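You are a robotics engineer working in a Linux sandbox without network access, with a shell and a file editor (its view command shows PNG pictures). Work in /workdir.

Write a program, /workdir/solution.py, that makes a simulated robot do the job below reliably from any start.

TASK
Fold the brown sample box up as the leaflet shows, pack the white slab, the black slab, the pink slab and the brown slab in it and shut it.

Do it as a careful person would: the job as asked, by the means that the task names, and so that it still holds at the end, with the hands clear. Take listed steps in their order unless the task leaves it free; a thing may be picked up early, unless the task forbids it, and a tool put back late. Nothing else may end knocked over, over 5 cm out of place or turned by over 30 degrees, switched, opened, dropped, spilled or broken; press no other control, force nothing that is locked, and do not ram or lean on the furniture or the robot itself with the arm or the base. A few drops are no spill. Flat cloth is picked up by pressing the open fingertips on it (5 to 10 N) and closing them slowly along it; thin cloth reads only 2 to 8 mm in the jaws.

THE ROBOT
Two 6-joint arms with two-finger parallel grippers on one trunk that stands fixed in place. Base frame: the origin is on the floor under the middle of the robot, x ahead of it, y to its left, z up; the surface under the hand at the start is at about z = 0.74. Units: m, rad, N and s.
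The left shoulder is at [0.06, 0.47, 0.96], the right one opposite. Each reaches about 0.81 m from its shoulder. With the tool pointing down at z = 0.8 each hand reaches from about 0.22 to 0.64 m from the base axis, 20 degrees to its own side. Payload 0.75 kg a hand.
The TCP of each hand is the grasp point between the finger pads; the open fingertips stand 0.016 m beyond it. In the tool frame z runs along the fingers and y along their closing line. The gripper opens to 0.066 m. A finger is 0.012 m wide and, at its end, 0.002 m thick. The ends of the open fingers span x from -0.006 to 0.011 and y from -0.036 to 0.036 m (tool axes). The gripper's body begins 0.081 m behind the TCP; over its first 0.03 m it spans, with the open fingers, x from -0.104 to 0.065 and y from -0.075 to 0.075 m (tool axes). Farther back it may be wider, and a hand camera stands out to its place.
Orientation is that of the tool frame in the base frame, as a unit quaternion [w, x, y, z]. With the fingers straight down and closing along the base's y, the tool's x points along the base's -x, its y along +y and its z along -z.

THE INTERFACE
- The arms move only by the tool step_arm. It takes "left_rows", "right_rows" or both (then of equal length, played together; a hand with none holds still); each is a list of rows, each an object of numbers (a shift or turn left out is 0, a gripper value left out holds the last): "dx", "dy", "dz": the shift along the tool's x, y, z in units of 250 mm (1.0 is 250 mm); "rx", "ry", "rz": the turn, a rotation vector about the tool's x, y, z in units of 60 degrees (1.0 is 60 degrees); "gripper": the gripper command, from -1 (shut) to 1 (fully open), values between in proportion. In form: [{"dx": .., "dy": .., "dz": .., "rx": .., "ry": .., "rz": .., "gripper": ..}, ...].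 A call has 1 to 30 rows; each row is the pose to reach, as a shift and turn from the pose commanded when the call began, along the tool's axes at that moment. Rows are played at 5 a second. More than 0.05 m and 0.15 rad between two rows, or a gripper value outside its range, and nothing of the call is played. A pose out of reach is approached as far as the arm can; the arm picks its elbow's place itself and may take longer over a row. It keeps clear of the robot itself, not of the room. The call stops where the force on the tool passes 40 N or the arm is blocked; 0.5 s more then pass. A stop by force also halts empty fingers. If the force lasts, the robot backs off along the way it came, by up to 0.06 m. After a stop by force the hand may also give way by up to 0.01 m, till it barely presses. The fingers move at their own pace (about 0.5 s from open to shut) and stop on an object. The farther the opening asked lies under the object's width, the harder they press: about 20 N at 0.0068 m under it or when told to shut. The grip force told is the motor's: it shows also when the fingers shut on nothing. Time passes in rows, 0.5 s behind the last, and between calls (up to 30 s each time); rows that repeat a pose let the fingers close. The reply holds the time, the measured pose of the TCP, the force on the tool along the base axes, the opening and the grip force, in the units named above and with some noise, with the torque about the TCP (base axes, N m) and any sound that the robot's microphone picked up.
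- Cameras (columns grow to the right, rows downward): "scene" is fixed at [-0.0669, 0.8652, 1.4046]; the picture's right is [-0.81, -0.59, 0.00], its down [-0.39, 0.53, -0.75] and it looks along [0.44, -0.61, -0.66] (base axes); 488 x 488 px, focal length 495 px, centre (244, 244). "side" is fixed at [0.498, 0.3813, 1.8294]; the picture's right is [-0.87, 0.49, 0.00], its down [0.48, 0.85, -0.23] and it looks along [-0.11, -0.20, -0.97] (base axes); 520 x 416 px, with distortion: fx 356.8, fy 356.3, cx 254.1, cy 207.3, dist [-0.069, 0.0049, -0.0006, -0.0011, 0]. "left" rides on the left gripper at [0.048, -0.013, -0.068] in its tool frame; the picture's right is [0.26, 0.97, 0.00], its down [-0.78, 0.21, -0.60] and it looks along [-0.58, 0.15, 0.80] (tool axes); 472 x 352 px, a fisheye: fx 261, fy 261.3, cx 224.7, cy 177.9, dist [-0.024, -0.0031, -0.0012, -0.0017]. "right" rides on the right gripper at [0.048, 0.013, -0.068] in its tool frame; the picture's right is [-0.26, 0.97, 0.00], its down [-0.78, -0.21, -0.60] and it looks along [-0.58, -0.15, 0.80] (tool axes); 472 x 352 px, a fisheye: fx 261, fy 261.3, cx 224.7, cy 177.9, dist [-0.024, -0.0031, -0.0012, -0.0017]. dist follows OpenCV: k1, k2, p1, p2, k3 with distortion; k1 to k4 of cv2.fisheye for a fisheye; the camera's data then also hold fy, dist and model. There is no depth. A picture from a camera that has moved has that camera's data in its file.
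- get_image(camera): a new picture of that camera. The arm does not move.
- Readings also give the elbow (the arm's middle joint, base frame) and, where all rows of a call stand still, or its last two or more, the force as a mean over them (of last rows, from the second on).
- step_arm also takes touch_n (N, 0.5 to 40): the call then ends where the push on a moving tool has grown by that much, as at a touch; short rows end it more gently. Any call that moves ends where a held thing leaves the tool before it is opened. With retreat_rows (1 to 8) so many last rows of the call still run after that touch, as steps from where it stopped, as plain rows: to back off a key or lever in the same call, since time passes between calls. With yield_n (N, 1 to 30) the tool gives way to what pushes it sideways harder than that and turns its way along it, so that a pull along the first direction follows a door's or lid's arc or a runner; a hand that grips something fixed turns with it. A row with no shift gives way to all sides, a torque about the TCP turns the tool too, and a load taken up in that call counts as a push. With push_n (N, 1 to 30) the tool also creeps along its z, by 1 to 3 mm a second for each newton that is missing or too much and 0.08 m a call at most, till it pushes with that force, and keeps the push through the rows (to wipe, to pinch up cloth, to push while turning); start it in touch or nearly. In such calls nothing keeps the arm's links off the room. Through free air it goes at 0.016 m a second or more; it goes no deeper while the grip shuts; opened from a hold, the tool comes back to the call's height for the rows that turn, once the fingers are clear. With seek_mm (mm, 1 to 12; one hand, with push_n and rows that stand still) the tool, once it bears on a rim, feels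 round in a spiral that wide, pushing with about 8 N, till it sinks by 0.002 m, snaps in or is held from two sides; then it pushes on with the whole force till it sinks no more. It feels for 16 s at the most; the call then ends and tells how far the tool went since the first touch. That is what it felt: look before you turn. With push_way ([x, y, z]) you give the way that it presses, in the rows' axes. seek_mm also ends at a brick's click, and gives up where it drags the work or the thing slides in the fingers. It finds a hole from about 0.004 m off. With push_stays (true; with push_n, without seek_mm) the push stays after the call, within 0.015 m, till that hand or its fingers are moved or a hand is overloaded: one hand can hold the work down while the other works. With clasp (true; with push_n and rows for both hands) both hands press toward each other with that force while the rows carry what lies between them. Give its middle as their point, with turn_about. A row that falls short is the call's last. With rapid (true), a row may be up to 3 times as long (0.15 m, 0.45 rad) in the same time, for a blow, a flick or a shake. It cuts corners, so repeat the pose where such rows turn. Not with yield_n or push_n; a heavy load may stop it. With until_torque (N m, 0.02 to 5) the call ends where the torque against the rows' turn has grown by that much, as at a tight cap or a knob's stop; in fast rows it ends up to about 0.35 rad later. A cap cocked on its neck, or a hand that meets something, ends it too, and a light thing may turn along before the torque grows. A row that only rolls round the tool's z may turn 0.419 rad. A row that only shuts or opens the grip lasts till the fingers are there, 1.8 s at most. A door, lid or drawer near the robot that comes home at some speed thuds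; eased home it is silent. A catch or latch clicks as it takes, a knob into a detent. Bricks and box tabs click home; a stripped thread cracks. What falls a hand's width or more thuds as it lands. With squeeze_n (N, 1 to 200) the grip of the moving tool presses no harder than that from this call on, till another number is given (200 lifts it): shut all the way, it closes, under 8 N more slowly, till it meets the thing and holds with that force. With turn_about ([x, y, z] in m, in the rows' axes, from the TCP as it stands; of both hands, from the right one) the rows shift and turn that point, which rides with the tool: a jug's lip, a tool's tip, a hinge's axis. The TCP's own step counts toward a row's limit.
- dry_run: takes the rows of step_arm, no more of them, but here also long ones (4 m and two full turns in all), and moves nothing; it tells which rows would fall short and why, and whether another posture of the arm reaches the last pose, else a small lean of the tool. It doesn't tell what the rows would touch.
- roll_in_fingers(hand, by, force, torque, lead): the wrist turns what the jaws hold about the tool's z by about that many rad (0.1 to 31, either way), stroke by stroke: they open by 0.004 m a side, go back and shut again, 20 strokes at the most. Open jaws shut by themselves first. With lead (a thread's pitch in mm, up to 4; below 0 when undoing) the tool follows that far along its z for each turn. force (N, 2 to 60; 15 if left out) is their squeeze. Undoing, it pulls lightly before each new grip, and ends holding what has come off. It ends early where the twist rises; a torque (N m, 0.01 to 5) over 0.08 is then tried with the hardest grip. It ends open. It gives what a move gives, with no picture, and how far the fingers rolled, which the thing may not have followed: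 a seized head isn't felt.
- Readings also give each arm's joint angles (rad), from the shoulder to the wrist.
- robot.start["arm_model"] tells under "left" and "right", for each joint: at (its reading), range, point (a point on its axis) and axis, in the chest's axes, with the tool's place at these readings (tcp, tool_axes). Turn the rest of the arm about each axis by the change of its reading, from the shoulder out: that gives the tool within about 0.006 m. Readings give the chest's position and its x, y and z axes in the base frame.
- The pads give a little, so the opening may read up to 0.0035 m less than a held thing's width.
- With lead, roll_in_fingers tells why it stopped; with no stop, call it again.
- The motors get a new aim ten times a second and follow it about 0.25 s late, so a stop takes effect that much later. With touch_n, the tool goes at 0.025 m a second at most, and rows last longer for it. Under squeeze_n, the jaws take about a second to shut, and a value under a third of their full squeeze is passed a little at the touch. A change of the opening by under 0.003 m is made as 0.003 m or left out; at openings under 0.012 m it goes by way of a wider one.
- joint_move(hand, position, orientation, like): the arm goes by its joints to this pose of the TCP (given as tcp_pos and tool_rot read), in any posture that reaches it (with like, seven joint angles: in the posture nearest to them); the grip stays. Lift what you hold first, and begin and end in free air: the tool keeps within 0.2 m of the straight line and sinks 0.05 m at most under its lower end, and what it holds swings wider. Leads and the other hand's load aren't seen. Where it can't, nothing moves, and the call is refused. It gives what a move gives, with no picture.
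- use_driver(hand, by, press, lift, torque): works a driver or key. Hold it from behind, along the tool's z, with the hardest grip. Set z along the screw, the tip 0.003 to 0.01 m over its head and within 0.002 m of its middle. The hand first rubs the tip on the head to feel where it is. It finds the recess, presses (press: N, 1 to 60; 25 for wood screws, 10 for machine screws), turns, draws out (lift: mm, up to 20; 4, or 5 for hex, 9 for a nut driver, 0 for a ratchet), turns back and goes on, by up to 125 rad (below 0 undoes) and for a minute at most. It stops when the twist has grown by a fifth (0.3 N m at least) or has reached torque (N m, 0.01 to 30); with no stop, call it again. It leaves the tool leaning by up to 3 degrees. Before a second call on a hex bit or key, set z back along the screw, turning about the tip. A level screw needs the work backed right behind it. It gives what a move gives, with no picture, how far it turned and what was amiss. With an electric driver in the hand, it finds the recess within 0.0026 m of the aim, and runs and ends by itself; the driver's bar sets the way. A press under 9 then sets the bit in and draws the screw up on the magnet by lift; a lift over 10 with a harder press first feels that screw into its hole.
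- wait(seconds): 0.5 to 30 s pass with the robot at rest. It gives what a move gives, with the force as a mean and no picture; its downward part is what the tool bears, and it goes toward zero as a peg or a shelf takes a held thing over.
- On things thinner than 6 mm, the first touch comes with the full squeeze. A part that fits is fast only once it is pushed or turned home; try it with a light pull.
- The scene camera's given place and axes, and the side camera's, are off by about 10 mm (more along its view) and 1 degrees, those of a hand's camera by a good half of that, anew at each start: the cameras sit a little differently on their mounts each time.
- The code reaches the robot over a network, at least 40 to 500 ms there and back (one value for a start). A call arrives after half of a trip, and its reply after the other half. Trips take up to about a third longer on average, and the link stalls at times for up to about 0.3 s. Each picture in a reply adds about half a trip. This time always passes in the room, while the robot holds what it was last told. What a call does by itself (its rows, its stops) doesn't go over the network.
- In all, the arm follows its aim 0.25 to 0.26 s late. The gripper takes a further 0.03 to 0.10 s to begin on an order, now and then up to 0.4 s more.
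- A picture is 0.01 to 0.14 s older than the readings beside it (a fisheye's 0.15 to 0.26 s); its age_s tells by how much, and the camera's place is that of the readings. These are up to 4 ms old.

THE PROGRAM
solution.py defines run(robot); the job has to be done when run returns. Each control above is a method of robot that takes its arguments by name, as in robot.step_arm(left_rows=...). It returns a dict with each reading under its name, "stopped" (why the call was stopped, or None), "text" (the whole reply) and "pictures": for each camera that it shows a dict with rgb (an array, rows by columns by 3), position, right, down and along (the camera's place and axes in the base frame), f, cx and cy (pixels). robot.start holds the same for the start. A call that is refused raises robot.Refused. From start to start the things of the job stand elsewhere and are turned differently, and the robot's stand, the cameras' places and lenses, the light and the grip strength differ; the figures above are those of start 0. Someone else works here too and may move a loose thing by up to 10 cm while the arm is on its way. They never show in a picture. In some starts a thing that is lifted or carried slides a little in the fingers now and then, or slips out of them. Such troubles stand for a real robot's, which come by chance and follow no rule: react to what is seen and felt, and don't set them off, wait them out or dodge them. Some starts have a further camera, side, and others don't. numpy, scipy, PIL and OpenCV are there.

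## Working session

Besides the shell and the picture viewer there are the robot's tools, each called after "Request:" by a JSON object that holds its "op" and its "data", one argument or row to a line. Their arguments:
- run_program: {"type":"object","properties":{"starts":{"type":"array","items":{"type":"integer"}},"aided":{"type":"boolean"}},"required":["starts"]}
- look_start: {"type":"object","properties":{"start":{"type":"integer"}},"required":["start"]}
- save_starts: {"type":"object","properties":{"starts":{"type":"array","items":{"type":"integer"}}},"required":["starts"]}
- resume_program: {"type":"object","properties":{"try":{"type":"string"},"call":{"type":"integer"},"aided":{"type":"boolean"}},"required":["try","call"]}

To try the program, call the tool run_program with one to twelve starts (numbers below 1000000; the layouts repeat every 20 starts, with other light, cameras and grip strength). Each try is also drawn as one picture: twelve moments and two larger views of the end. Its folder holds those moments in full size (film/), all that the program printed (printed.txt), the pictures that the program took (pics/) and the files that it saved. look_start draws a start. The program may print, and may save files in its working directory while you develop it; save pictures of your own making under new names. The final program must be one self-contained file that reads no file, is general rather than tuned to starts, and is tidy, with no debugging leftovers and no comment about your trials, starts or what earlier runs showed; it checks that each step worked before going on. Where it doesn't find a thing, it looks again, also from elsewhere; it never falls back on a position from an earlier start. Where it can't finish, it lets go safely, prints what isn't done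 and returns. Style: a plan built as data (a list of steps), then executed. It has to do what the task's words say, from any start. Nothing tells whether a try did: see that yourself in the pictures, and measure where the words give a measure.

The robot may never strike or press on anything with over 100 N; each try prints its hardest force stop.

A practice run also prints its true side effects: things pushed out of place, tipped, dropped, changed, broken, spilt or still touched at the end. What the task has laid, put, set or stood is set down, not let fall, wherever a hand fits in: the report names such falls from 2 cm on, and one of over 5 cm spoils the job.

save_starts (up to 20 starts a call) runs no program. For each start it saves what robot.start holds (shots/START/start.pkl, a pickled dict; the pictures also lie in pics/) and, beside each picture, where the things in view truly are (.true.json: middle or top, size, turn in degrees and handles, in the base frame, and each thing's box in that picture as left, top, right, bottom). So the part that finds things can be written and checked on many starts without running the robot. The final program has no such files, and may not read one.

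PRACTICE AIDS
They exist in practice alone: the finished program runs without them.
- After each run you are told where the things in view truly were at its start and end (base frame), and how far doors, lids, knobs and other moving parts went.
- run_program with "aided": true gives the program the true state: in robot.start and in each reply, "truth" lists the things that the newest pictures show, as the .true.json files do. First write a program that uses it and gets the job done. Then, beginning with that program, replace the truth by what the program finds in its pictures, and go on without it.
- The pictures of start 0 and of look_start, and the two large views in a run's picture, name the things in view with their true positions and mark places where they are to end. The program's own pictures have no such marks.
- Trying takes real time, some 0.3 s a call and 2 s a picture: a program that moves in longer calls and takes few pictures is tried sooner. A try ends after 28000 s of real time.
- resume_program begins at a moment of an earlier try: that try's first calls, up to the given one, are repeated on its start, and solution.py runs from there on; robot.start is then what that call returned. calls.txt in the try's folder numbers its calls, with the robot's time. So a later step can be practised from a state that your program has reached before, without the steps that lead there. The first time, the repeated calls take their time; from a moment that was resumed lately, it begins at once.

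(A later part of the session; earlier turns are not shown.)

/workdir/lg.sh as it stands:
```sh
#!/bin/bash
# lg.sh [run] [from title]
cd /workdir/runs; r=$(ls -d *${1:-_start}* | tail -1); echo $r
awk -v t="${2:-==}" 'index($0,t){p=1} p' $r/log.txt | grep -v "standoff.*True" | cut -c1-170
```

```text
truly, at the end (base frame, m): brown sample box middle [0.366, 0.369, 0.742], turned -3.0 degrees; white slab middle [0.387, -0.022, 0.759], turned -113.0 degrees; brown sample box inside top [0.366, 0.37, 0.743], turned -3.0 degrees; black slab middle [0.349, -0.104, 0.759], turned -118.0 degrees; pink slab middle [0.482, -0.067, 0.759], turned -116.0 degrees; brown slab middle [0.444, -0.149, 0.759], turned -111.0 degrees; brown sample box inner wall middle [0.36, 0.255, 0.809], turned to 49.5 degrees (shut 90.0, open 0.0); brown sample box right front ear middle [0.432, 0.267, 0.774], turned to 80.5 degrees (shut 90.0, open 0.0); brown sample box wall top middle [0.36, 0.241, 0.786], turned to 23.4 degrees (shut 90.0, open 0.0); brown sample box front wall middle [0.36, 0.257, 0.762], turned to 53.7 degrees (shut 90.0, open 0.0); brown sample box right side middle [0.464, 0.364, 0.766], turned to 74.0 degrees (shut 90.0, open 0.0); brown sample box left front ear middle [0.29, 0.274, 0.774], turned to 79.6 degrees (shut 90.0, open 0.0); brown sample box right back ear middle [0.442, 0.463, 0.774], turned to 80.9 degrees (shut 90.0, open 0.0); brown sample box left side middle [0.267, 0.373, 0.766], turned to 73.6 degrees (shut 90.0, open 0.0); brown sample box left back ear middle [0.299, 0.467, 0.774], turned to 86.8 degrees (shut 90.0, open 0.0); brown sample box back wall middle [0.372, 0.491, 0.742], turned to -0.0 degrees (shut 90.0, open 0.0)
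truly, parts that move: brown sample box right front ear turns from 90 (shut) to 0 (open) degrees: -0 at the start, -1.6 to 159.1 on the way, 80.5 at the end; brown sample box right side turns from 90 (shut) to 0 (open) degrees: 0 at the start, 0 to 124.2 on the way, 74 at the end; brown sample box front wall turns from 90 (shut) to 0 (open) degrees: -0 at the start, -0 to 100.5 on the way, 53.7 at the end; brown sample box wall top turns from 90 (shut) to 0 (open) degrees: -0 at the start, -0 to 63.1 on the way, 23.4 at the end; brown sample box inner wall turns from 90 (shut) to 0 (open) degrees: 0 at the start, 0 to 118.8 on the way, 49.5 at the end; brown sample box right back ear turns from 90 (shut) to 0 (open) degrees: 0 at the start, -1.4 to 158.8 on the way, 80.9 at the end; brown sample box back wall turns from 90 (shut) to 0 (open) degrees: -0 at the start, -2.7 to 4.7 on the way, -0 at the end; brown sample box left front ear turns from 90 (shut) to 0 (open) degrees: -0 at the start, -1.6 to 158.5 on the way, 79.6 at the end
Trouble at 'fold the inner wall down': @416 at 40 N (the readings are from after the stop); the commanded pose is now the measured one
Trouble at 'fold the inner wall down': @501 at 41 N (the readings are from after the stop); the commanded pose is now the measured one
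Trouble at 'fold the inner wall down': @544 at 40 N (the readings are from after the stop); the commanded pose is now the measured one
STOPPED could not fold the inner wall down
545 calls 1311 s

start 14: the program ran to its end; ended at 404 s after 213 calls; force stops 1, the hardest at 51 N; side effects: none; picture: runs/074_start14/film.png
truly, at the start (base frame, m): brown sample box middle [0.361, 0.11, 0.741], turned -11.0 degrees; white slab middle [0.476, -0.19, 0.759], turned -114.0 degrees; brown sample box inside top [0.362, 0.111, 0.743], turned -11.0 degrees; black slab middle [0.436, -0.271, 0.759], turned -119.0 degrees; pink slab middle [0.57, -0.236, 0.759], turned -117.0 degrees; brown slab middle [0.531, -0.317, 0.759], turned -112.0 degrees; brown sample box front wall middle [0.339, -0.01, 0.741], turned to -0.0 degrees (shut 90.0, open 0.0); brown sample box wall top middle [0.333, -0.039, 0.741], turned to -0.0 degrees (shut 90.0, open 0.0); brown sample box inner wall middle [0.328, -0.067, 0.741], turned to 0.0 degrees (shut 90.0, open 0.0); brown sample box right front ear middle [0.453, -0.033, 0.741], turned to -0.0 degrees (shut 90.0, open 0.0); brown sample box left front ear middle [0.224, 0.011, 0.741], turned to -0.0 degrees (shut 90.0, open 0.0); brown sample box right side middle [0.477, 0.088, 0.741], turned to 0.0 degrees (shut 90.0, open 0.0); brown sample box left side middle [0.246, 0.132, 0.741], turned to 0.0 degrees (shut 90.0, open 0.0); sample job board middle [0.503, -0.254, 0.744], turned -116.0 degrees; brown sample box back wall middle [0.384, 0.23, 0.741], turned to -0.0 degrees (shut 90.0, open 0.0); brown sample box right back ear middle [0.499, 0.207, 0.741], turned to 0.0 degrees (shut 90.0, open 0.0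)
truly, at the end (base frame, m): brown sample box middle [0.424, 0.339, 0.742], turned 3.0 degrees; white slab middle [0.476, -0.19, 0.759], turned -114.0 degrees; brown sample box inside top [0.424, 0.341, 0.743], turned 3.0 degrees; black slab middle [0.436, -0.271, 0.759], turned -119.0 degrees; pink slab middle [0.57, -0.236, 0.759], turned -117.0 degrees; brown slab middle [0.531, -0.317, 0.759], turned -112.0 degrees; brown sample box right front ear middle [0.527, 0.221, 0.766], turned to -1.3 degrees (shut 90.0, open 0.0); brown sample box right side middle [0.521, 0.344, 0.767], turned to 77.2 degrees (shut 90.0, open 0.0); brown sample box front wall middle [0.429, 0.217, 0.742], turned to -0.0 degrees (shut 90.0, open 0.0); brown sample box wall top middle [0.43, 0.188, 0.742], turned to 0.0 degrees (shut 90.0, open 0.0); brown sample box inner wall middle [0.432, 0.16, 0.742], turned to 0.0 degrees (shut 90.0, open 0.0); brown sample box right back ear middle [0.516, 0.465, 0.766], turned to -1.2 degrees (shut 90.0, open 0.0); brown sample box left front ear middle [0.312, 0.212, 0.742], turned to 0.1 degrees (shut 90.0, open 0.0); brown sample box left side middle [0.307, 0.334, 0.742], turned to -0.0 degrees (shut 90.0, open 0.0); brown sample box back wall middle [0.418, 0.462, 0.742], turned to -0.0 degrees (shut 90.0, open 0.0); box leaflet middle [0.754, 0.149, 0.873], turned -78.0 degrees
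truly, parts that move: brown sample box front wall turns from 90 (shut) to 0 (open) degrees: -0 at the start, -0 to 0.1 on the way, -0 at the end; brown sample box wall top turns from 90 (shut) to 0 (open) degrees: -0 at the start, -0 to -0 on the way, 0 at the end; brown sample box inner wall turns from 90 (shut) to 0 (open) degrees: 0 at the start, 0 to 0 on the way, 0 at the end; brown sample box right front ear turns from 90 (shut) to 0 (open) degrees: -0 at the start, -1.4 to -0 on the way, -1.3 at the end; brown sample box left front ear turns from 90 (shut) to 0 (open) degrees: -0 at the start, -0 to 0.1 on the way, 0.1 at the end; brown sample box right side turns from 90 (shut) to 0 (open) degrees: 0 at the start, 0 to 121.7 on the way, 77.2 at the end; brown sample box left side turns from 90 (shut) to 0 (open) degrees: 0 at the start, 0 to 1.8 on the way, -0 at the end; brown sample box back wall turns from 90 (shut) to 0 (open) degrees: -0 at the start, -0.1 to 0.5 on the way, -0 at the end
Trouble at 'lift the near side': @143 the left hand's jaws stand at 0.0 mm
Trouble at 'lift the near side': @166 at 51 N (the readings are from after the stop); the commanded pose is now the measured one
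Trouble at 'lift the near side': @189 the left hand's jaws stand at 0.0 mm
Trouble at 'lift the near side': @212 the left hand's jaws stand at 0.0 mm
STOPPED could not lift the near side
213 calls 514 s

start 15: the program ran to its end; ended at 1061 s after 626 calls; force stops 3, the hardest at 53 N; side effects: none; picture: runs/074_start15/film.png
truly, at the start (base frame, m): brown sample box middle [0.339, 0.214, 0.741], turned 31.0 degrees; white slab middle [0.448, -0.189, 0.759], turned -6.0 degrees; brown sample box inside top [0.338, 0.215, 0.743], turned 31.0 degrees; black slab middle [0.537, -0.202, 0.759], turned -11.0 degrees; pink slab middle [0.463, -0.085, 0.759], turned -9.0 degrees; brown slab middle [0.552, -0.098, 0.759], turned -4.0 degrees; brown sample box front wall middle [0.403, 0.11, 0.741], turned to -0.0 degrees (shut 90.0, open 0.0); brown sample box left side middle [0.239, 0.153, 0.741], turned to 0.0 degrees (shut 90.0, open 0.0); brown sample box left front ear middle [0.303, 0.049, 0.741], turned to -0.0 degrees (shut 90.0, open 0.0); brown sample box wall top middle [0.418, 0.085, 0.741], turned to -0.0 degrees (shut 90.0, open 0.0); brown sample box inner wall middle [0.433, 0.061, 0.741], turned to 0.0 degrees (shut 90.0, open 0.0); sample job board middle [0.5, -0.144, 0.744], turned -8.0 degrees; brown sample box right side middle [0.439, 0.275, 0.741], turned to -0.0 degrees (shut 90.0, open 0.0); brown sample box right front ear middle [0.503, 0.17, 0.741], turned to -0.0 degrees (shut 90.0, open 0.0); brown sample box back wall middle [0.276, 0.318, 0.741], turned to -0.0 degrees (shut 90.0, open 0.0); brown sample box left back ear middle [0.176, 0.257, 0.741], turned to 0.0 degrees (shut 90.0, open 0.0)
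truly, at the end (base frame, m): brown sample box middle [0.369, 0.383, 0.742], turned -6.0 degrees; white slab middle [0.448, -0.189, 0.759], turned -6.0 degrees; brown sample box inside top [0.369, 0.385, 0.743], turned -6.0 degrees; black slab middle [0.537, -0.202, 0.759], turned -11.0 degrees; pink slab middle [0.463, -0.085, 0.759], turned -9.0 degrees; brown slab middle [0.552, -0.098, 0.759], turned -4.0 degrees; brown sample box inner wall middle [0.357, 0.261, 0.813], turned to 34.7 degrees (shut 90.0, open 0.0); brown sample box right front ear middle [0.429, 0.279, 0.774], turned to 81.4 degrees (shut 90.0, open 0.0); brown sample box wall top middle [0.356, 0.255, 0.786], turned to 17.2 degrees (shut 90.0, open 0.0); brown sample box front wall middle [0.358, 0.271, 0.762], turned to 53.4 degrees (shut 90.0, open 0.0); brown sample box right side middle [0.467, 0.373, 0.766], turned to 74.4 degrees (shut 90.0, open 0.0); brown sample box left front ear middle [0.286, 0.293, 0.776], turned to 81.9 degrees (shut 90.0, open 0.0); brown sample box right back ear middle [0.45, 0.474, 0.774], turned to 79.2 degrees (shut 90.0, open 0.0); brown sample box left side middle [0.269, 0.393, 0.765], turned to 69.1 degrees (shut 90.0, open 0.0); brown sample box left back ear middle [0.305, 0.486, 0.775], turned to 84.7 degrees (shut 90.0, open 0.0); brown sample box back wall middle [0.381, 0.504, 0.741], turned to -0.0 degrees (shut 90.0, open 0.0)
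truly, parts that move: brown sample box front wall turns from 90 (shut) to 0 (open) degrees: -0 at the start, -0.1 to 100.6 on the way, 53.4 at the end; brown sample box left side turns from 90 (shut) to 0 (open) degrees: 0 at the start, 0 to 90 on the way, 69.1 at the end; brown sample box left front ear turns from 90 (shut) to 0 (open) degrees: -0 at the start, -2.1 to 159.8 on the way, 81.9 at the end; brown sample box wall top turns from 90 (shut) to 0 (open) degrees: -0 at the start, -0 to 61.5 on the way, 17.2 at the end; brown sample box inner wall turns from 90 (shut) to 0 (open) degrees: 0 at the start, 0 to 120.9 on the way, 34.7 at the end; brown sample box right side turns from 90 (shut) to 0 (open) degrees: -0 at the start, -0 to 124.3 on the way, 74.4 at the end; brown sample box right front ear turns from 90 (shut) to 0 (open) degrees: -0 at the start, -3.1 to 158.5 on the way, 81.4 at the end; brown sample box back wall turns from 90 (shut) to 0 (open) degrees: -0 at the start, -3.6 to 1.6 on the way, -0 at the end
Trouble at 'lift the far side': @44 the left hand's jaws stand at 0.0 mm
Trouble at 'lift the far side': @96 the left hand's jaws stand at 0.0 mm
Trouble at 'fold the inner wall down': @527 at 53 N (the readings are from after the stop); the commanded pose is now the measured one
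Trouble at 'fold the inner wall down': @574 at 40 N (the readings are from after the stop); the commanded pose is now the measured one
Trouble at 'fold the inner wall down': @625 at 44 N (the readings are from after the stop); the commanded pose is now the measured one
STOPPED could not fold the inner wall down
626 calls 1349 s

start 16: the program ran to its end; ended at 1749 s after 940 calls; force stops 0; side effects: none; picture: runs/074_start16/film.png
truly, at the start (base frame, m): brown sample box middle [0.405, 0.224, 0.741], turned 20.0 degrees; white slab middle [0.435, -0.237, 0.759], turned 48.0 degrees; brown sample box inside top [0.405, 0.225, 0.743], turned 20.0 degrees; black slab middle [0.497, -0.172, 0.759], turned 43.0 degrees; pink slab middle [0.359, -0.164, 0.759], turned 45.0 degrees; brown slab middle [0.421, -0.099, 0.759], turned 50.0 degrees; sample job board middle [0.428, -0.168, 0.744], turned 46.0 degrees; brown sample box left front ear middle [0.336, 0.069, 0.741], turned to -0.0 degrees (shut 90.0, open 0.0); brown sample box left side middle [0.295, 0.184, 0.741], turned to 0.0 degrees (shut 90.0, open 0.0); brown sample box front wall middle [0.446, 0.109, 0.741], turned to -0.0 degrees (shut 90.0, open 0.0); brown sample box wall top middle [0.456, 0.081, 0.741], turned to -0.0 degrees (shut 90.0, open 0.0); brown sample box inner wall middle [0.466, 0.055, 0.741], turned to 0.0 degrees (shut 90.0, open 0.0); brown sample box left back ear middle [0.254, 0.299, 0.741], turned to 0.0 degrees (shut 90.0, open 0.0); brown sample box back wall middle [0.364, 0.339, 0.741], turned to -0.0 degrees (shut 90.0, open 0.0); brown sample box right front ear middle [0.557, 0.148, 0.741], turned to -0.0 degrees (shut 90.0, open 0.0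); brown sample box right side middle [0.515, 0.263, 0.741], turned to 0.0 degrees (shut 90.0, open 0.0)
truly, at the end (base frame, m): brown sample box middle [0.385, 0.249, 0.741], turned 1.0 degrees; white slab middle [0.421, 0.295, 0.753], turned 1.0 degrees; black slab middle [0.349, 0.295, 0.753], turned 1.0 degrees; pink slab middle [0.423, 0.216, 0.753], turned 1.0 degrees; brown slab middle [0.35, 0.215, 0.753], turned 1.0 degrees; brown sample box wall top middle [0.387, 0.156, 0.793], turned to 89.0 degrees (shut 90.0, open 0.0); brown sample box right front ear middle [0.449, 0.157, 0.767], turned to 89.6 degrees (shut 90.0, open 0.0); brown sample box lid middle [0.385, 0.256, 0.789], turned to 94.4 degrees (shut 90.0, open 0.0); brown sample box inner wall middle [0.386, 0.16, 0.768], turned to 90.2 degrees (shut 90.0, open 0.0); brown sample box front wall middle [0.387, 0.152, 0.767], turned to 89.4 degrees (shut 90.0, open 0.0); brown sample box lid flap middle [0.386, 0.164, 0.765], turned to 85.3 degrees (shut 90.0, open 0.0); brown sample box right lid wing middle [0.472, 0.255, 0.769], turned to 91.6 degrees (shut 90.0, open 0.0); brown sample box right side middle [0.477, 0.25, 0.767], turned to 89.6 degrees (shut 90.0, open 0.0); brown sample box left front ear middle [0.324, 0.155, 0.767], turned to 89.6 degrees (shut 90.0, open 0.0); brown sample box right back ear middle [0.447, 0.343, 0.767], turned to 89.6 degrees (shut 90.0, open 0.0); brown sample box left lid wing middle [0.298, 0.252, 0.769], turned to 89.4 degrees (shut 90.0, open 0.0)
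truly, parts that move: brown sample box left front ear turns from 90 (shut) to 0 (open) degrees: -0 at the start, -1.3 to 160.1 on the way, 89.6 at the end; brown sample box left side turns from 90 (shut) to 0 (open) degrees: 0 at the start, 0 to 89.6 on the way, 89.6 at the end; brown sample box front wall turns from 90 (shut) to 0 (open) degrees: -0 at the start, -0 to 100.7 on the way, 89.4 at the end; brown sample box wall top turns from 90 (shut) to 0 (open) degrees: -0 at the start, -0 to 89.3 on the way, 89 at the end; brown sample box inner wall turns from 90 (shut) to 0 (open) degrees: 0 at the start, 0 to 109.3 on the way, 90.2 at the end; brown sample box left back ear turns from 90 (shut) to 0 (open) degrees: 0 at the start, -2.1 to 159.5 on the way, 89.6 at the end; brown sample box back wall turns from 90 (shut) to 0 (open) degrees: -0 at the start, -2.7 to 87.6 on the way, 87.6 at the end; brown sample box right front ear turns from 90 (shut) to 0 (open) degrees: -0 at the start, -1.5 to 160.5 on the way, 89.6 at the end
Trouble at 'lift the far side': @44 the left hand's jaws stand at 0.0 mm
Trouble at 'lift the far side': @67 the left hand's jaws stand at 0.0 mm
Trouble at 'pack the white slab': @661 ow 7 (left hand): the held thing left the tool; the commanded pose is now the measured one
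Trouble at 'fetch the black slab': @743 w 3 (right hand): the held thing left the tool; the commanded pose is now the measured one
DONE 940 calls 1963 s

start 17: the program ran to its end; ended at 1528 s after 873 calls; force stops 0; side effects: none; picture: runs/074_start17/film.png
truly, at the start (base frame, m): brown sample box middle [0.385, 0.203, 0.741], turned 14.0 degrees; white slab middle [0.554, -0.205, 0.759], turned 72.0 degrees; brown sample box inside top [0.385, 0.205, 0.743], turned 14.0 degrees; black slab middle [0.584, -0.121, 0.759], turned 67.0 degrees; pink slab middle [0.455, -0.17, 0.759], turned 69.0 degrees; brown slab middle [0.485, -0.085, 0.759], turned 74.0 degrees; brown sample box left side middle [0.271, 0.174, 0.741], turned to 0.0 degrees (shut 90.0, open 0.0); brown sample box left front ear middle [0.302, 0.056, 0.741], turned to -0.0 degrees (shut 90.0, open 0.0); brown sample box inner wall middle [0.429, 0.029, 0.741], turned to 0.0 degrees (shut 90.0, open 0.0); brown sample box front wall middle [0.415, 0.085, 0.741], turned to -0.0 degrees (shut 90.0, open 0.0); sample job board middle [0.52, -0.145, 0.744], turned 70.0 degrees; brown sample box wall top middle [0.422, 0.057, 0.741], turned to -0.0 degrees (shut 90.0, open 0.0); brown sample box left back ear middle [0.241, 0.292, 0.741], turned to 0.0 degrees (shut 90.0, open 0.0); brown sample box back wall middle [0.355, 0.322, 0.741], turned to -0.0 degrees (shut 90.0, open 0.0); brown sample box right side middle [0.498, 0.232, 0.741], turned to 0.0 degrees (shut 90.0, open 0.0); brown sample box right front ear middle [0.529, 0.114, 0.741], turned to -0.0 degrees (shut 90.0, open 0.0)
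truly, at the end (base frame, m): brown sample box middle [0.379, 0.251, 0.741], turned 0.0 degrees; white slab middle [0.413, 0.294, 0.753], turned 180.0 degrees; brown sample box inside top [0.379, 0.253, 0.743], turned 0.0 degrees; black slab middle [0.342, 0.294, 0.753], turned 180.0 degrees; pink slab middle [0.414, 0.217, 0.753], turned 0.0 degrees; brown slab middle [0.344, 0.218, 0.753], turned -180.0 degrees; brown sample box wall top middle [0.379, 0.158, 0.793], turned to 89.7 degrees (shut 90.0, open 0.0); brown sample box right lid wing middle [0.465, 0.256, 0.769], turned to 91.8 degrees (shut 90.0, open 0.0); brown sample box right side middle [0.471, 0.252, 0.767], turned to 89.6 degrees (shut 90.0, open 0.0); brown sample box right front ear middle [0.442, 0.158, 0.767], turned to 89.6 degrees (shut 90.0, open 0.0); brown sample box lid middle [0.379, 0.258, 0.789], turned to 94.4 degrees (shut 90.0, open 0.0); brown sample box inner wall middle [0.379, 0.162, 0.767], turned to 89.5 degrees (shut 90.0, open 0.0); brown sample box lid flap middle [0.379, 0.166, 0.765], turned to 85.3 degrees (shut 90.0, open 0.0); brown sample box front wall middle [0.379, 0.154, 0.767], turned to 89.4 degrees (shut 90.0, open 0.0); brown sample box right back ear middle [0.441, 0.345, 0.767], turned to 89.6 degrees (shut 90.0, open 0.0); brown sample box left front ear middle [0.317, 0.158, 0.767], turned to 89.6 degrees (shut 90.0, open 0.0)
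truly, parts that move: brown sample box left side turns from 90 (shut) to 0 (open) degrees: 0 at the start, 0 to 89.6 on the way, 89.6 at the end; brown sample box left front ear turns from 90 (shut) to 0 (open) degrees: -0 at the start, -1.7 to 160.1 on the way, 89.6 at the end; brown sample box inner wall turns from 90 (shut) to 0 (open) degrees: 0 at the start, 0 to 107.8 on the way, 89.5 at the end; brown sample box front wall turns from 90 (shut) to 0 (open) degrees: -0 at the start, -0 to 97.4 on the way, 89.4 at the end; brown sample box wall top turns from 90 (shut) to 0 (open) degrees: -0 at the start, -0 to 93.3 on the way, 89.7 at the end; brown sample box left back ear turns from 90 (shut) to 0 (open) degrees: 0 at the start, -2.4 to 160.5 on the way, 89.6 at the end; brown sample box back wall turns from 90 (shut) to 0 (open) degrees: -0 at the start, -2.5 to 87.6 on the way, 87.6 at the end; brown sample box right side turns from 90 (shut) to 0 (open) degrees: 0 at the start, 0 to 123.9 on the way, 89.6 at the end
Trouble at 'fetch the brown slab': @785 the brown slab is not where it should be
DONE 873 calls 1779 s
```

```bash
cd /workdir
for n in 1 8 15; do ./lg.sh 074_start$n "fold the wall top over" | awk '/^== fold the inner/{c++} c<2' | uniq | cut -c1-125; done
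```

```text
074_start17
== fold the wall top over (mark 355, 884 s)
  . e[0 1 0] F[-1  0 -7] g20.4 | box 362,355 y-2 
  . e[1 0 0] F[ 4 -6 -1] g2.2/27 | box 362,355 y-2 
  . e[ 1  1 -1] F[12 -8 -5] g2.2/28 | box 363,356 y-3 t1 FE-=89 FE+=89 F=88 R=8 
  . e[1 1 0] F[-8 -1  8] g2.6/27 | box 361,351 y-2 t1 S-=75 FE-=117 FE+=112 F=94 R=60 I=4 
  . e[1 0 1] F[-9  8  5] g2.2/28 | box 360,355 y-2 FE-=83 FE+=82 F=51 R=33 
  . e[ 1  2 -2] F[ 0  0 -8] g20.4 | box 360,355 y-2 R=28 I=1 
  survey#35 q0.95 R37 F51 d[1 1 0] R+9 I-10 | box 360,355 y-2 
== fold the inner wall down (mark 377, 937 s)
  . e[0 0 0] F[ 2 -2  5] g24.4 | box 360,355 y-2 
  . e[0 0 0] F[ 1 -3  6] g1.9/27 | box 360,356 y-2 
  . e[-2  0  0] F[-7 -2  8] g1.9/28 | box 357,349 y-2 t1 S+=80 FE-=111 FE+=106 F=93 R=54 I=14 
  . e[-1  1  0] F[-3  2  8] g15.5/4 | box 358,352 y-2 S-=80 R=60 
  . e[ 0 -3  3] F[-9  6 19] g34.8 | box 358,352 y-2 S-=86 S+=85 R=64 I=29 
  . e[0 1 2] F[-11  10  19] g11.5 | box 358,356 y-2 FE+=103 
  . e[0 1 0] F[ 4 -1 14] g11.8 | box 358,356 y-2 S-=89 I=42 
  . e[-2  4 -3] F[-2  2 -6] g59.9 | box 356,358 y-2 FE-=100 FE+=92 F=89 R=68 
  . e[-2  2 -3] F[ 0  0 -8] g59.9 | box 356,357 y-2 S-=84 FE-=91 FE+=89 F=85 R=62 I=34 
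  . e[-2  2 -4] F[ 2 -1  8] g59.9 | box 356,357 y-2 I=47 
  . e[-3  2 -4] F[-2  1 -8] g59.9 | box 355,357 y-2 I=37 
  . e[-3  2 -3] F[-4  4  8] g32.6 | box 355,355 y-2 S-=90 S+=90 F=89 R=93 I=57 
  . e[-2  3 -2] F[-5  6 10] g22.6/27 | box 356,358 y-2 I=68 
  . e[-1  1 -2] F[-8  7  6] g8.1/28 | box 356,360 y-1 t3 R=72 I=108 
  . e[-1  1 -2] F[-8  7  6] g8.1/28 | box 356,360 y-1 t3 
  . e[ 0 -1  1] F[ 2 -3 24] g16.3/28 | box 358,358 y-2 R=80 I=101 heard: click, click
  . e[-2 -3 -2] F[-3 -3 14] g25.2 | box 358,360 y-2 
  . e[-2  1 -1] F[ -1   1 -10] g30.3 | box 358,363 y-2 
  . e[-2  0 -2] F[-2  0 -9] g65.9 | box 358,363 y-2 
  survey#37 q0.94 F89 R70 I92 d[ 2  2 -1] R-9 I-8 | box 358,363 y-2 
== raise the back wall (mark 409, 1017 s)
  . e[ 0 -1  0] F[2 0 6] g35.2 | box 358,363 y-2 
  . e[ 0  0 -1] F[0 1 5] g8.1/28 | box 358,365 y-2 
  . e[0 0 0] F[ 7 -2  0] g8.5/27 | box 360,394 y-2 t39 B=24 
  . e[0 0 0] F[-11  -3   2] g8.9/28 | box 360,410 y-3 t46 B=28 
  . e[0 0 0] F[-9 -5  2] g8.9/27 | box 361,424 y-2 t56 BE+=85 B=41 
  . e[0 0 0] F[-7 -7  7] g8.9/28 | box 363,469 y-2 t84 BE+=89 B=80 
  . e[0 0 0] F[-8  7  5] g8.1/28 | box 357,365 y-2 t1 BE+=82 B=23 
  . e[0 2 1] F[-11  11   4] g8.1/27 | box 390,237 y0 
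  . e[-1  1 -1] F[ 0  1 -9] g40.3 | box 390,236 y0 
  survey#39 q0.86 B24 L1 d[0 2 0]  | box 390,236 y0 L=3 
== press the tabs home (mark 431, 1068 s)
  . e[ 0 -1  2] F[ 2 -3  4] g65.9 | box 390,236 y0 
  . e[0 0 0] F[ 7 -7 19] g65.9 | box 390,236 y0 R=82 I=97 
  . e[ 0  0 -1] F[ 5 -3 33] g65.9 | box 390,236 y0 R=90 I=90 
  . e[-1  0 -2] F[ 0  2 -8] g65.9 | box 390,237 y0 
  survey#41 q0.87 B24 L2 d[0 1 0]  | box 390,237 y0 
== raise the far wing (mark 447, 1095 s)
  . e[0 1 0] F[14  9 -8] g35.2 | box 390,237 y0 
  . e[0 0 0] F[13  8 -4] g1.9/27 | box 390,237 y0 
  . e[ 1 -1  1] F[14  7 -7] g2.2/28 | box 372,231 y-4 t9 B=20 FL=-6 W+=84 
  . e[0 0 0] F[-13  -6   4] g1.9/28 | box 407,225 y3 t5 FL=-2 W+=42 
  . e[1 0 0] F[-14  -8   4] g24.8 | box 407,227 y4 B=22 
  survey#43 q0.83 W+43 d[-1  2 -1]  | box 407,227 y4 
== raise the near wing (mark 465, 1131 s)
  . e[ 0  0 -1] F[ 1 -3  6] g25.5 | box 407,227 y4 
  . e[-1  0 -2] F[-2  3  7] g1.9/27 | box 407,227 y4 
  . e[-2  0 -2] F[-10   8   2] g1.9/28 | box 428,235 y-1 
  . e[ 0  0 -2] F[ -1   1 -10] g20.0 | box 428,235 y-1 
  survey#45 q0.91  d[0 1 0] W++5 | box 428,235 y-1 
  . e[ 0  0 -1] F[3 3 3] g35.2 | box 428,235 y-1 
  . e[-1 -1 -1] F[3 2 2] g1.9/27 | box 428,235 y-1 
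  . e[ 0 -2  0] F[-10  -6   5] g1.9/27 | box 439,233 y2 t6 FL=-6 W-=88 
  . e[ 1 -1  0] F[3 2 4] g1.9/27 | box 423,230 y-1 t3 FL=-2 W-=44 
  . e[ 0 -3  0] F[-2 -2 -9] g24.8 | box 423,231 y-2 
  survey#47 q0.88 W-44 d[-1  1  0]  | box 423,231 y-2 
== fold the flap in (mark 502, 1184 s)
  . e[1 1 0] F[-5 -4 -1] g40.0 | box 423,231 y-2 
  . e[1 1 1] F[10  6 -4] g3.7/9 | box 422,229 y-2 FL=19 
  . e[0 1 1] F[-11   5   5] g3.3/8 | box 423,226 y-1 t1 FL=112 
  . e[0 0 0] F[-13  -2   0] g2.6/5 | box 421,229 y-2 FL=65 
  . e[ 0 -1  0] F[-13  -3   0] g2.6/6 | box 422,231 y-2 
  . e[-1  0 -2] F[-1 -1 -9] g29.6 | box 422,231 y-2 FL=56 
  survey#49 q0.91 FL57 d[0 3 0]  | box 422,231 y-2 
== fold the near wing in (mark 524, 1227 s)
  . e[0 1 0] F[  0   1 -11] g34.8 | box 422,231 y-2 
  . e[2 1 1] F[-8  4  2] g1.9/27 | box 429,228 y0 t3 B=17 W-=73 
  . e[1 1 2] F[-11  -1   4] g2.2/28 | box 423,234 y-2 t18 L=-1 W-=88 
  . e[3 1 1] F[-12   1  11] g1.9/27 | box 423,235 y-2 t18 W-=144 
  . e[2 1 0] F[10  0  5] g11.1 | box 423,235 y-2 t18 W-=158 
  . e[0 1 0] F[8 0 5] g17.4 | box 423,235 y-2 t18 W-=162 
  . e[-2  1 -2] F[10 -1 -2] g28.5 | box 424,235 y-2 t18 W-=171 
  . e[-2  1  2] F[-14  -1  29] g29.6/3 | box 424,235 y-2 t18 
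  . e[ 1  1 -1] F[13  0 -6] g28.1 | box 420,227 y-5 t8 W-=99 
  . e[1 1 0] F[12  0 -2] g1.9/28 | box 424,232 y-2 t8 W-=91 
  . e[ 0  2 -1] F[-10   4   1] g1.9/28 | box 427,231 y-1 t1 B=25 L=6 
  . e[2 2 0] F[10 -5 -5] g1.9/28 | box 396,234 y2 t2 
  . e[ 1  3 -1] F[  1   0 -10] g30.0 | box 396,234 y2 L=3 
  survey#51 q0.91 W-91 d[ 0  2 -1]  | box 396,234 y2 
== fold the far wing in (mark 553, 1273 s)
  . e[0 1 0] F[-12   3  -2] g35.9 | box 396,234 y2 
  . e[0 0 0] F[17 -3 -4] g1.9/28 | box 393,228 y0 t3 B=19 W+=73 
  . e[0 0 1] F[13 -1 -4] g2.2/27 | box 395,238 y2 t19 L=-0 W+=88 
  . e[1 0 0] F[ 3  1 12] g1.9/27 | box 396,239 y2 t20 W+=145 
  . e[-1  0 -1] F[-6  0  2] g11.5 | box 396,239 y2 t19 W+=158 
  . e[0 1 0] F[-1  1 -2] g18.1 | box 395,239 y2 t19 W+=162 
  . e[-1  1 -2] F[-8  1 10] g28.5 | box 394,239 y3 t19 W+=172 
  . e[2 2 3] F[ 1  2 30] g26.6 | box 394,239 y3 t19 
  . e[-1  1 -2] F[-13   0   4] g28.1 | box 396,233 y4 t12 W+=100 
  . e[-1  1 -2] F[-14   0   2] g1.9/27 | box 396,235 y2 t10 W+=92 
  . e[ 0  0 -1] F[-13   4   2] g1.9/27 | box 396,229 y2 t2 B=26 L=7 
  . e[ 1 -1 -1] F[14 -4 -5] g1.9/27 | box 380,248 y0 t1 
  . e[ 1  1 -1] F[ 0  2 -9] g30.0 | box 379,248 y0 B=22 L=3 
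  survey#53 q0.91 W+93 d[0 3 0]  | box 379,248 y0 
== find the slabs (mark 582, 1320 s)
   white est [ 554.7 -206.5  758.9   72.1   -0.     0. ] true [ 554. -205.  759.] y72 t0
   black est [ 591.5 -120.1  758.8   68.     0.     0. ] true [ 584. -121.  759.] y67 t0
   pink est [ 453.3 -170.4  759.1   68.9   -0.     0. ] true [ 455. -170.  759.] y69 t0
   brown est [485.5 -83.9 759.2  74.5   0.   -0. ] true [485. -85. 759.] y74 t0
== fetch the white slab (mark 602, 1345 s)
  survey#55 q0.91  d[0 1 0]  | box 379,248 y0 
  see#56 right white est [ 551.7 -205.5  762.9   72.2   -0.     0. ] true [ 554. -205.  759.] y72 t0 q1.00 | box 379,248 y0 
  see#57 right white est [313.1  78.2 756.1 180.   -0.    0. ] true [316.  76. 750.] y-179 t0 q1.00 | box 379,248 y0 
== pack the white slab (mark 627, 1384 s)
  survey#58 q0.91  d[0 1 0]  | box 379,248 y0 
  see#59 left white est [309.9  72.5 751.  180.1  -0.    0. ] true [316.  76. 750.] y-179 t0 q1.00 | box 379,248 y0 
  see#60 left white est [408.2 287.9 753.5 179.4  -0.   -0. ] true [413. 291. 753.] y-180 t0 q1.00 | box 379,248 y0 
== fetch the black slab (mark 652, 1419 s)
  survey#61 q0.90  d[0 1 0]  | box 379,248 y0 
  see#62 right black est [ 588.4 -122.7  759.3   67.5    0.     0. ] true [ 584. -121.  759.] y67 t0 q0.80 | box 379,248 y0 
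  see#63 right black est [313.7  75.3 752.2 180.2  -0.    0. ] true [316.  71. 750.] y-180 t0 q0.98 | box 379,248 y0 
== pack the black slab (mark 679, 1462 s)
  survey#64 q0.92  d[0 1 0]  | box 379,248 y0 
  see#65 left black est [309.8  67.6 747.4 180.9  -0.   -0. ] true [316.  71. 750.] y-180 t0 q1.00 | box 379,248 y0 
  see#66 left black est [338.1 289.1 751.  179.6   0.    0. ] true [342. 291. 753.] y180 t0 q1.00 | box 379,248 y0 
== fetch the pink slab (mark 704, 1498 s)
  survey#67 q0.90  d[1 1 0]  | box 379,248 y0 
  see#68 right pink est [ 453.2 -170.4  762.    69.    -0.     0. ] true [ 456. -170.  759.] y70 t0 q1.00 | box 379,248 y0 
  see#69 right pink est [310.8  80.4 755.2   0.7  -0.    0. ] true [314.  79. 750.] y1 t0 q1.00 | box 379,248 y0 
== pack the pink slab (mark 730, 1539 s)
  survey#70 q0.92  d[0 1 0]  | box 379,248 y0 
  see#71 left pink est [308.9  71.5 748.    0.2   0.    0. ] true [314.  79. 750.] y1 t0 q1.00 | box 379,248 y0 
  see#72 left pink est [410.1 209.  752.1   0.   -0.   -0. ] true [414. 215. 753.] y0 t0 q1.00 | box 379,248 y0 
== fetch the brown slab (mark 758, 1583 s)
  survey#73 q0.93  d[0 1 0]  | box 379,248 y0 
  see#74 right brown est [485.5 -83.9 759.2  74.5   0.   -0. ] true [395. -73. 755.] y123 t7 q0.00 | box 379,248 y0 
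  seek#75 brown est [393.1 -71.6 758.3 -57.2   0.   -0. ] true [395. -73. 755.] y123 t7 | box 379,248 y0 
  FAILED the brown slab is not where it should be
== fetch the brown slab (mark 785, 1616 s)
  survey#76 q0.93  d[0 1 0]  | box 379,248 y0 
  see#77 right brown est [391.5 -72.  759.8 -56.4   0.   -0. ] true [395. -73. 755.] y123 t7 q1.00 | box 379,248 y0 
  see#78 right brown est [311.9  82.  754.6   0.2   0.   -0. ] true [315.  78. 750.] y-180 t0 q1.00 | box 379,248 y0 
== pack the brown slab (mark 810, 1650 s)
  survey#79 q0.92  d[0 0 0] L+4 | box 379,248 y0 
  see#80 left brown est [308.6  71.1 747.4  -0.5   0.   -0. ] true [315.  78. 750.] y-180 t0 q1.00 | box 379,248 y0 
  see#81 left brown est [340.2 214.5 758.5  -0.4  -0.    0. ] true [344. 216. 753.] y-179 t0 q0.89 | box 379,248 y0 
== shut the lid (mark 838, 1689 s)
  survey#82 q0.92 B23 L2 FL56 d[1 3 0]  | box 379,248 y0 
  . e[0 1 1] F[2 2 6] g65.9 | box 379,248 y0 a-7(+23) b-17(-48) tip 317,138 
  . e[ 0  1 -1] F[-5  4 -2] g65.9 | box 379,248 y0 BE+=89 B=79 L=12 a20(+0) b42(-54) tip 68,257 
  . e[1 2 1] F[-8  9  3] g65.9 | box 379,248 y0 B=90 L=68 a27(+1) b37(+15) tip -110,93 
  . e[ 0 -1  0] F[-10  11   1] g57.0 | box 379,248 y0 a31(-0) b32(+0) tip -109,92 
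  . e[-1 -2  1] F[-10  12   2] g45.9 | box 379,248 y0 B=86 L=75 FL=88 a27(+3) b30(+1) tip -88,73 
  . e[-1 -3  1] F[-12  13   4] g32.6 | box 379,249 y0 FL=112 a24(+1) b28(-0) tip -69,68 
  . e[-1 -3  1] F[-11  15   5] g32.6 | box 379,251 y0 L=80 a23(-1) b30(+1) tip -71,55 
  . e[-1 -3  1] F[ 12 -18  -4] g29.6/3 | box 379,251 y0 L=83 FL=103 a22(-1) b23(-0) tip -78,42 
  . e[1 0 1] F[ 12 -12  -3] g49.6 | box 379,251 y0 L=87 FL=91 a20(+1) b3(+28) tip -86,28 
  . e[-2  2 -6] F[ 2 -1 14] g49.6 | box 379,251 y0 L=94 FL=85 a23(-0) b-0(+25) tip -86,3 
  . e[ 0  0 -1] F[ 0  1 -9] g49.6 | box 379,251 y0 a22(+24) b-25(+29) tip -86,3 
  . e[ 0  0 -2] F[ 0  0 -8] g63.6 | box 379,251 y0 a34(+213) b-214(+45) tip -86,3 
  survey#84 q0.95 B87 L93 d[0 2 0] BE+-5 BE--7 | box 379,251 y0 
end | box 379,251 y0 
074_start8
== fold the wall top over (mark 330, 888 s)
  . e[ 0 -1  0] F[ 1 -3  4] g20.3 | box 362,353 y-2 
  . e[ 0  0 -1] F[-2  1  6] g2.2/32 | box 362,353 y-2 
  . e[1 0 1] F[ 9 -7 -4] g2.2/33 | box 362,352 y-2 t1 FE-=89 FE+=89 F=88 R=8 
  . e[0 0 0] F[-6  0  7] g2.2/33 | box 361,346 y-3 t1 S-=74 S+=77 FE-=120 FE+=116 F=95 R=58 I=5 
  . e[ 0 -2  1] F[-8  6  4] g2.1/33 | box 359,351 y-1 FE-=83 FE+=83 F=49 R=34 I=2 
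  . e[-1  0  0] F[ 0  2 -8] g20.2 | box 359,351 y-1 R=27 
  survey#33 q0.96 R37 F50 d[-1  1 -1] R+10 I-12 | box 359,351 y-1 
== fold the inner wall down (mark 349, 940 s)
  . e[1 0 0] F[-3  3 -4] g24.2 | box 359,351 y-1 
  . e[1 0 1] F[ 4 -4  0] g1.8/33 | box 359,352 y-1 
  . e[-1  0  0] F[-6 -1  7] g1.9/32 | box 357,344 y-2 S-=77 S+=80 FE-=112 FE+=108 F=93 R=53 I=14 
  . e[-1  0  0] F[-4  0  8] g15.4/4 | box 357,346 y-2 S-=80 R=60 
  . e[ 0 -3  4] F[-10   7  22] g35.8 | box 357,346 y-2 S-=85 S+=85 FE+=105 I=34 
  . e[1 1 3] F[-7  8 20] g11.5 | box 357,352 y-2 
  . e[1 1 1] F[ 2  0 17] g12.2 | box 357,352 y-2 S-=88 R=54 I=49 
  . e[ 0  4 -2] F[-5  2 -2] g59.8 | box 356,353 y-2 FE-=98 FE+=93 F=89 R=59 
  . e[ 0  2 -3] F[-1  1 -6] g59.7 | box 356,353 y-2 S-=83 FE-=90 FE+=89 F=86 R=54 I=42 
  . e[-1  2 -4] F[ 3 -1  8] g59.7 | box 356,353 y-2 FE-=93 FE+=93 F=89 I=58 
  . e[-2  2 -5] F[-3  1 -7] g59.7 | box 355,353 y-3 FE-=90 FE+=90 F=86 I=46 
  STOP@367 stopped in row 21 (left hand): the held thing left the tool; the commanded pose is now the measured one
  . e[-2 -1 -3] F[-2 -1  6] g33.4 | box 355,348 y-2 S-=86 R=49 I=99 
  . e[-1  0 -2] F[-2  2  6] g8.2/24 | box 355,357 y-1 S+=88 F=90 R=59 I=120 
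  . e[-1  0 -2] F[-2  2  6] g8.2/24 | box 355,357 y-1 
  . e[ 0 -1  0] F[ 3 -5 23] g16.6/33 | box 354,354 y-1 
  . e[-2 -3 -2] F[-6 -1 10] g24.5 | box 354,358 y-1 R=54 
  . e[ 0  2 -2] F[-3  2 -9] g32.3 | box 355,353 y-1 t2 R=47 I=104 
  . e[-1  0 -1] F[-2  0 -7] g65.9 | box 356,364 y-1 S-=76 S+=81 FE-=83 FE+=83 F=52 R=33 I=69 
  survey#35 q0.97 F53 R31 I69 d[ 0  0 -1] BE++4 | box 356,364 y-1 
074_start15
== fold the wall top over (mark 441, 990 s)
  . e[ 0 -1  1] F[ 1 -4  4] g19.9 | box 355,351 y-3 
  . e[ 0 -1  1] F[ 1 -3  4] g2.3/32 | box 355,351 y-3 F=47 
  . e[ 0 -1  0] F[11 -7 -4] g2.3/33 | box 356,351 y-4 FE-=88 FE+=88 F=86 R=8 I=4 
  . e[0 0 0] F[-7  0  9] g2.3/33 | box 354,342 y-4 S-=74 FE-=119 FE+=116 F=95 R=53 I=10 
  . e[ 1 -1  2] F[-7  8  4] g2.1/32 | box 355,350 y-3 FE-=82 FE+=81 F=48 R=33 I=4 
  . e[ 1  1 -1] F[ 0  1 -8] g20.1 | box 355,350 y-3 R=24 I=1 
  survey#47 q0.94 R33 F51 d[ 2  1 -1] R+10 I-11 | box 355,350 y-3 
== fold the inner wall down (mark 460, 1030 s)
  . e[ 0  0 -1] F[ 3 -3  5] g24.1 | box 355,350 y-3 
  . e[ 0  0 -1] F[-1  0  3] g1.7/33 | box 356,351 y-3 
  . e[-2  0 -1] F[-8 -2  7] g1.9/32 | box 351,344 y-4 S-=77 S+=79 FE-=112 FE+=109 F=94 R=51 I=16 
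  . e[-2  1 -2] F[-1  1  9] g15.6/5 | box 352,345 y-4 S-=80 S+=82 R=59 
  . e[-1 -4  3] F[-12   8  23] g35.5 | box 353,345 y-4 S-=84 R=55 I=37 
  . e[ 0 -1  3] F[-12  11  21] g11.4 | box 354,349 y-4 S+=85 FE+=106 
  . e[2 0 3] F[-2 -2 21] g11.6 | box 354,349 y-4 R=50 I=50 
  . e[ 1  4 -1] F[-6  4  2] g60.2 | box 354,354 y-4 S-=88 FE-=109 FE+=104 F=91 I=55 
  . e[-1  3 -5] F[-1  2 -8] g60.2 | box 352,354 y-4 S-=82 FE-=96 FE+=92 F=88 I=44 
  . e[ 0  2 -3] F[ 4 -2 10] g59.9 | box 353,354 y-4 FE+=95 F=91 R=46 I=62 
  . e[-1  3 -5] F[ 0  0 -7] g60.2 | box 352,354 y-4 FE-=93 FE+=92 I=48 
  . e[-1 -1  1] F[-6  3 15] g33.3/4 | box 352,347 y-4 S-=86 I=103 
  . e[ 0 -2  0] F[-4  0  7] g16.0/26 | box 352,350 y-4 FE-=90 FE+=90 R=54 I=115 
  . e[-1  1 -2] F[-9  6  4] g8.2/28 | box 352,355 y-3 t4 S+=88 R=58 I=121 B=-2 
  . e[-1  1 -2] F[-9  6  4] g8.2/28 | box 352,355 y-3 t4 
  . e[ 0 -1  2] F[ 2 -4 27] g16.1/33 | box 353,353 y-4 R=62 I=118 
  . e[-2 -3 -2] F[-6 -4 12] g23.8 | box 353,358 y-4 R=55 
  . e[-1  2 -3] F[-3  2 -9] g30.6 | box 352,353 y-3 t2 R=47 I=106 B=2 
  . e[-1  0 -3] F[-2  0 -8] g65.5 | box 353,365 y-3 S-=76 S+=81 FE-=82 FE+=81 F=51 R=32 I=69 
  survey#49 q0.87 F54 R60 I38 d[ 1 -2 -1] R+27 I-31 BE-+8 | box 353,365 y-3 
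```

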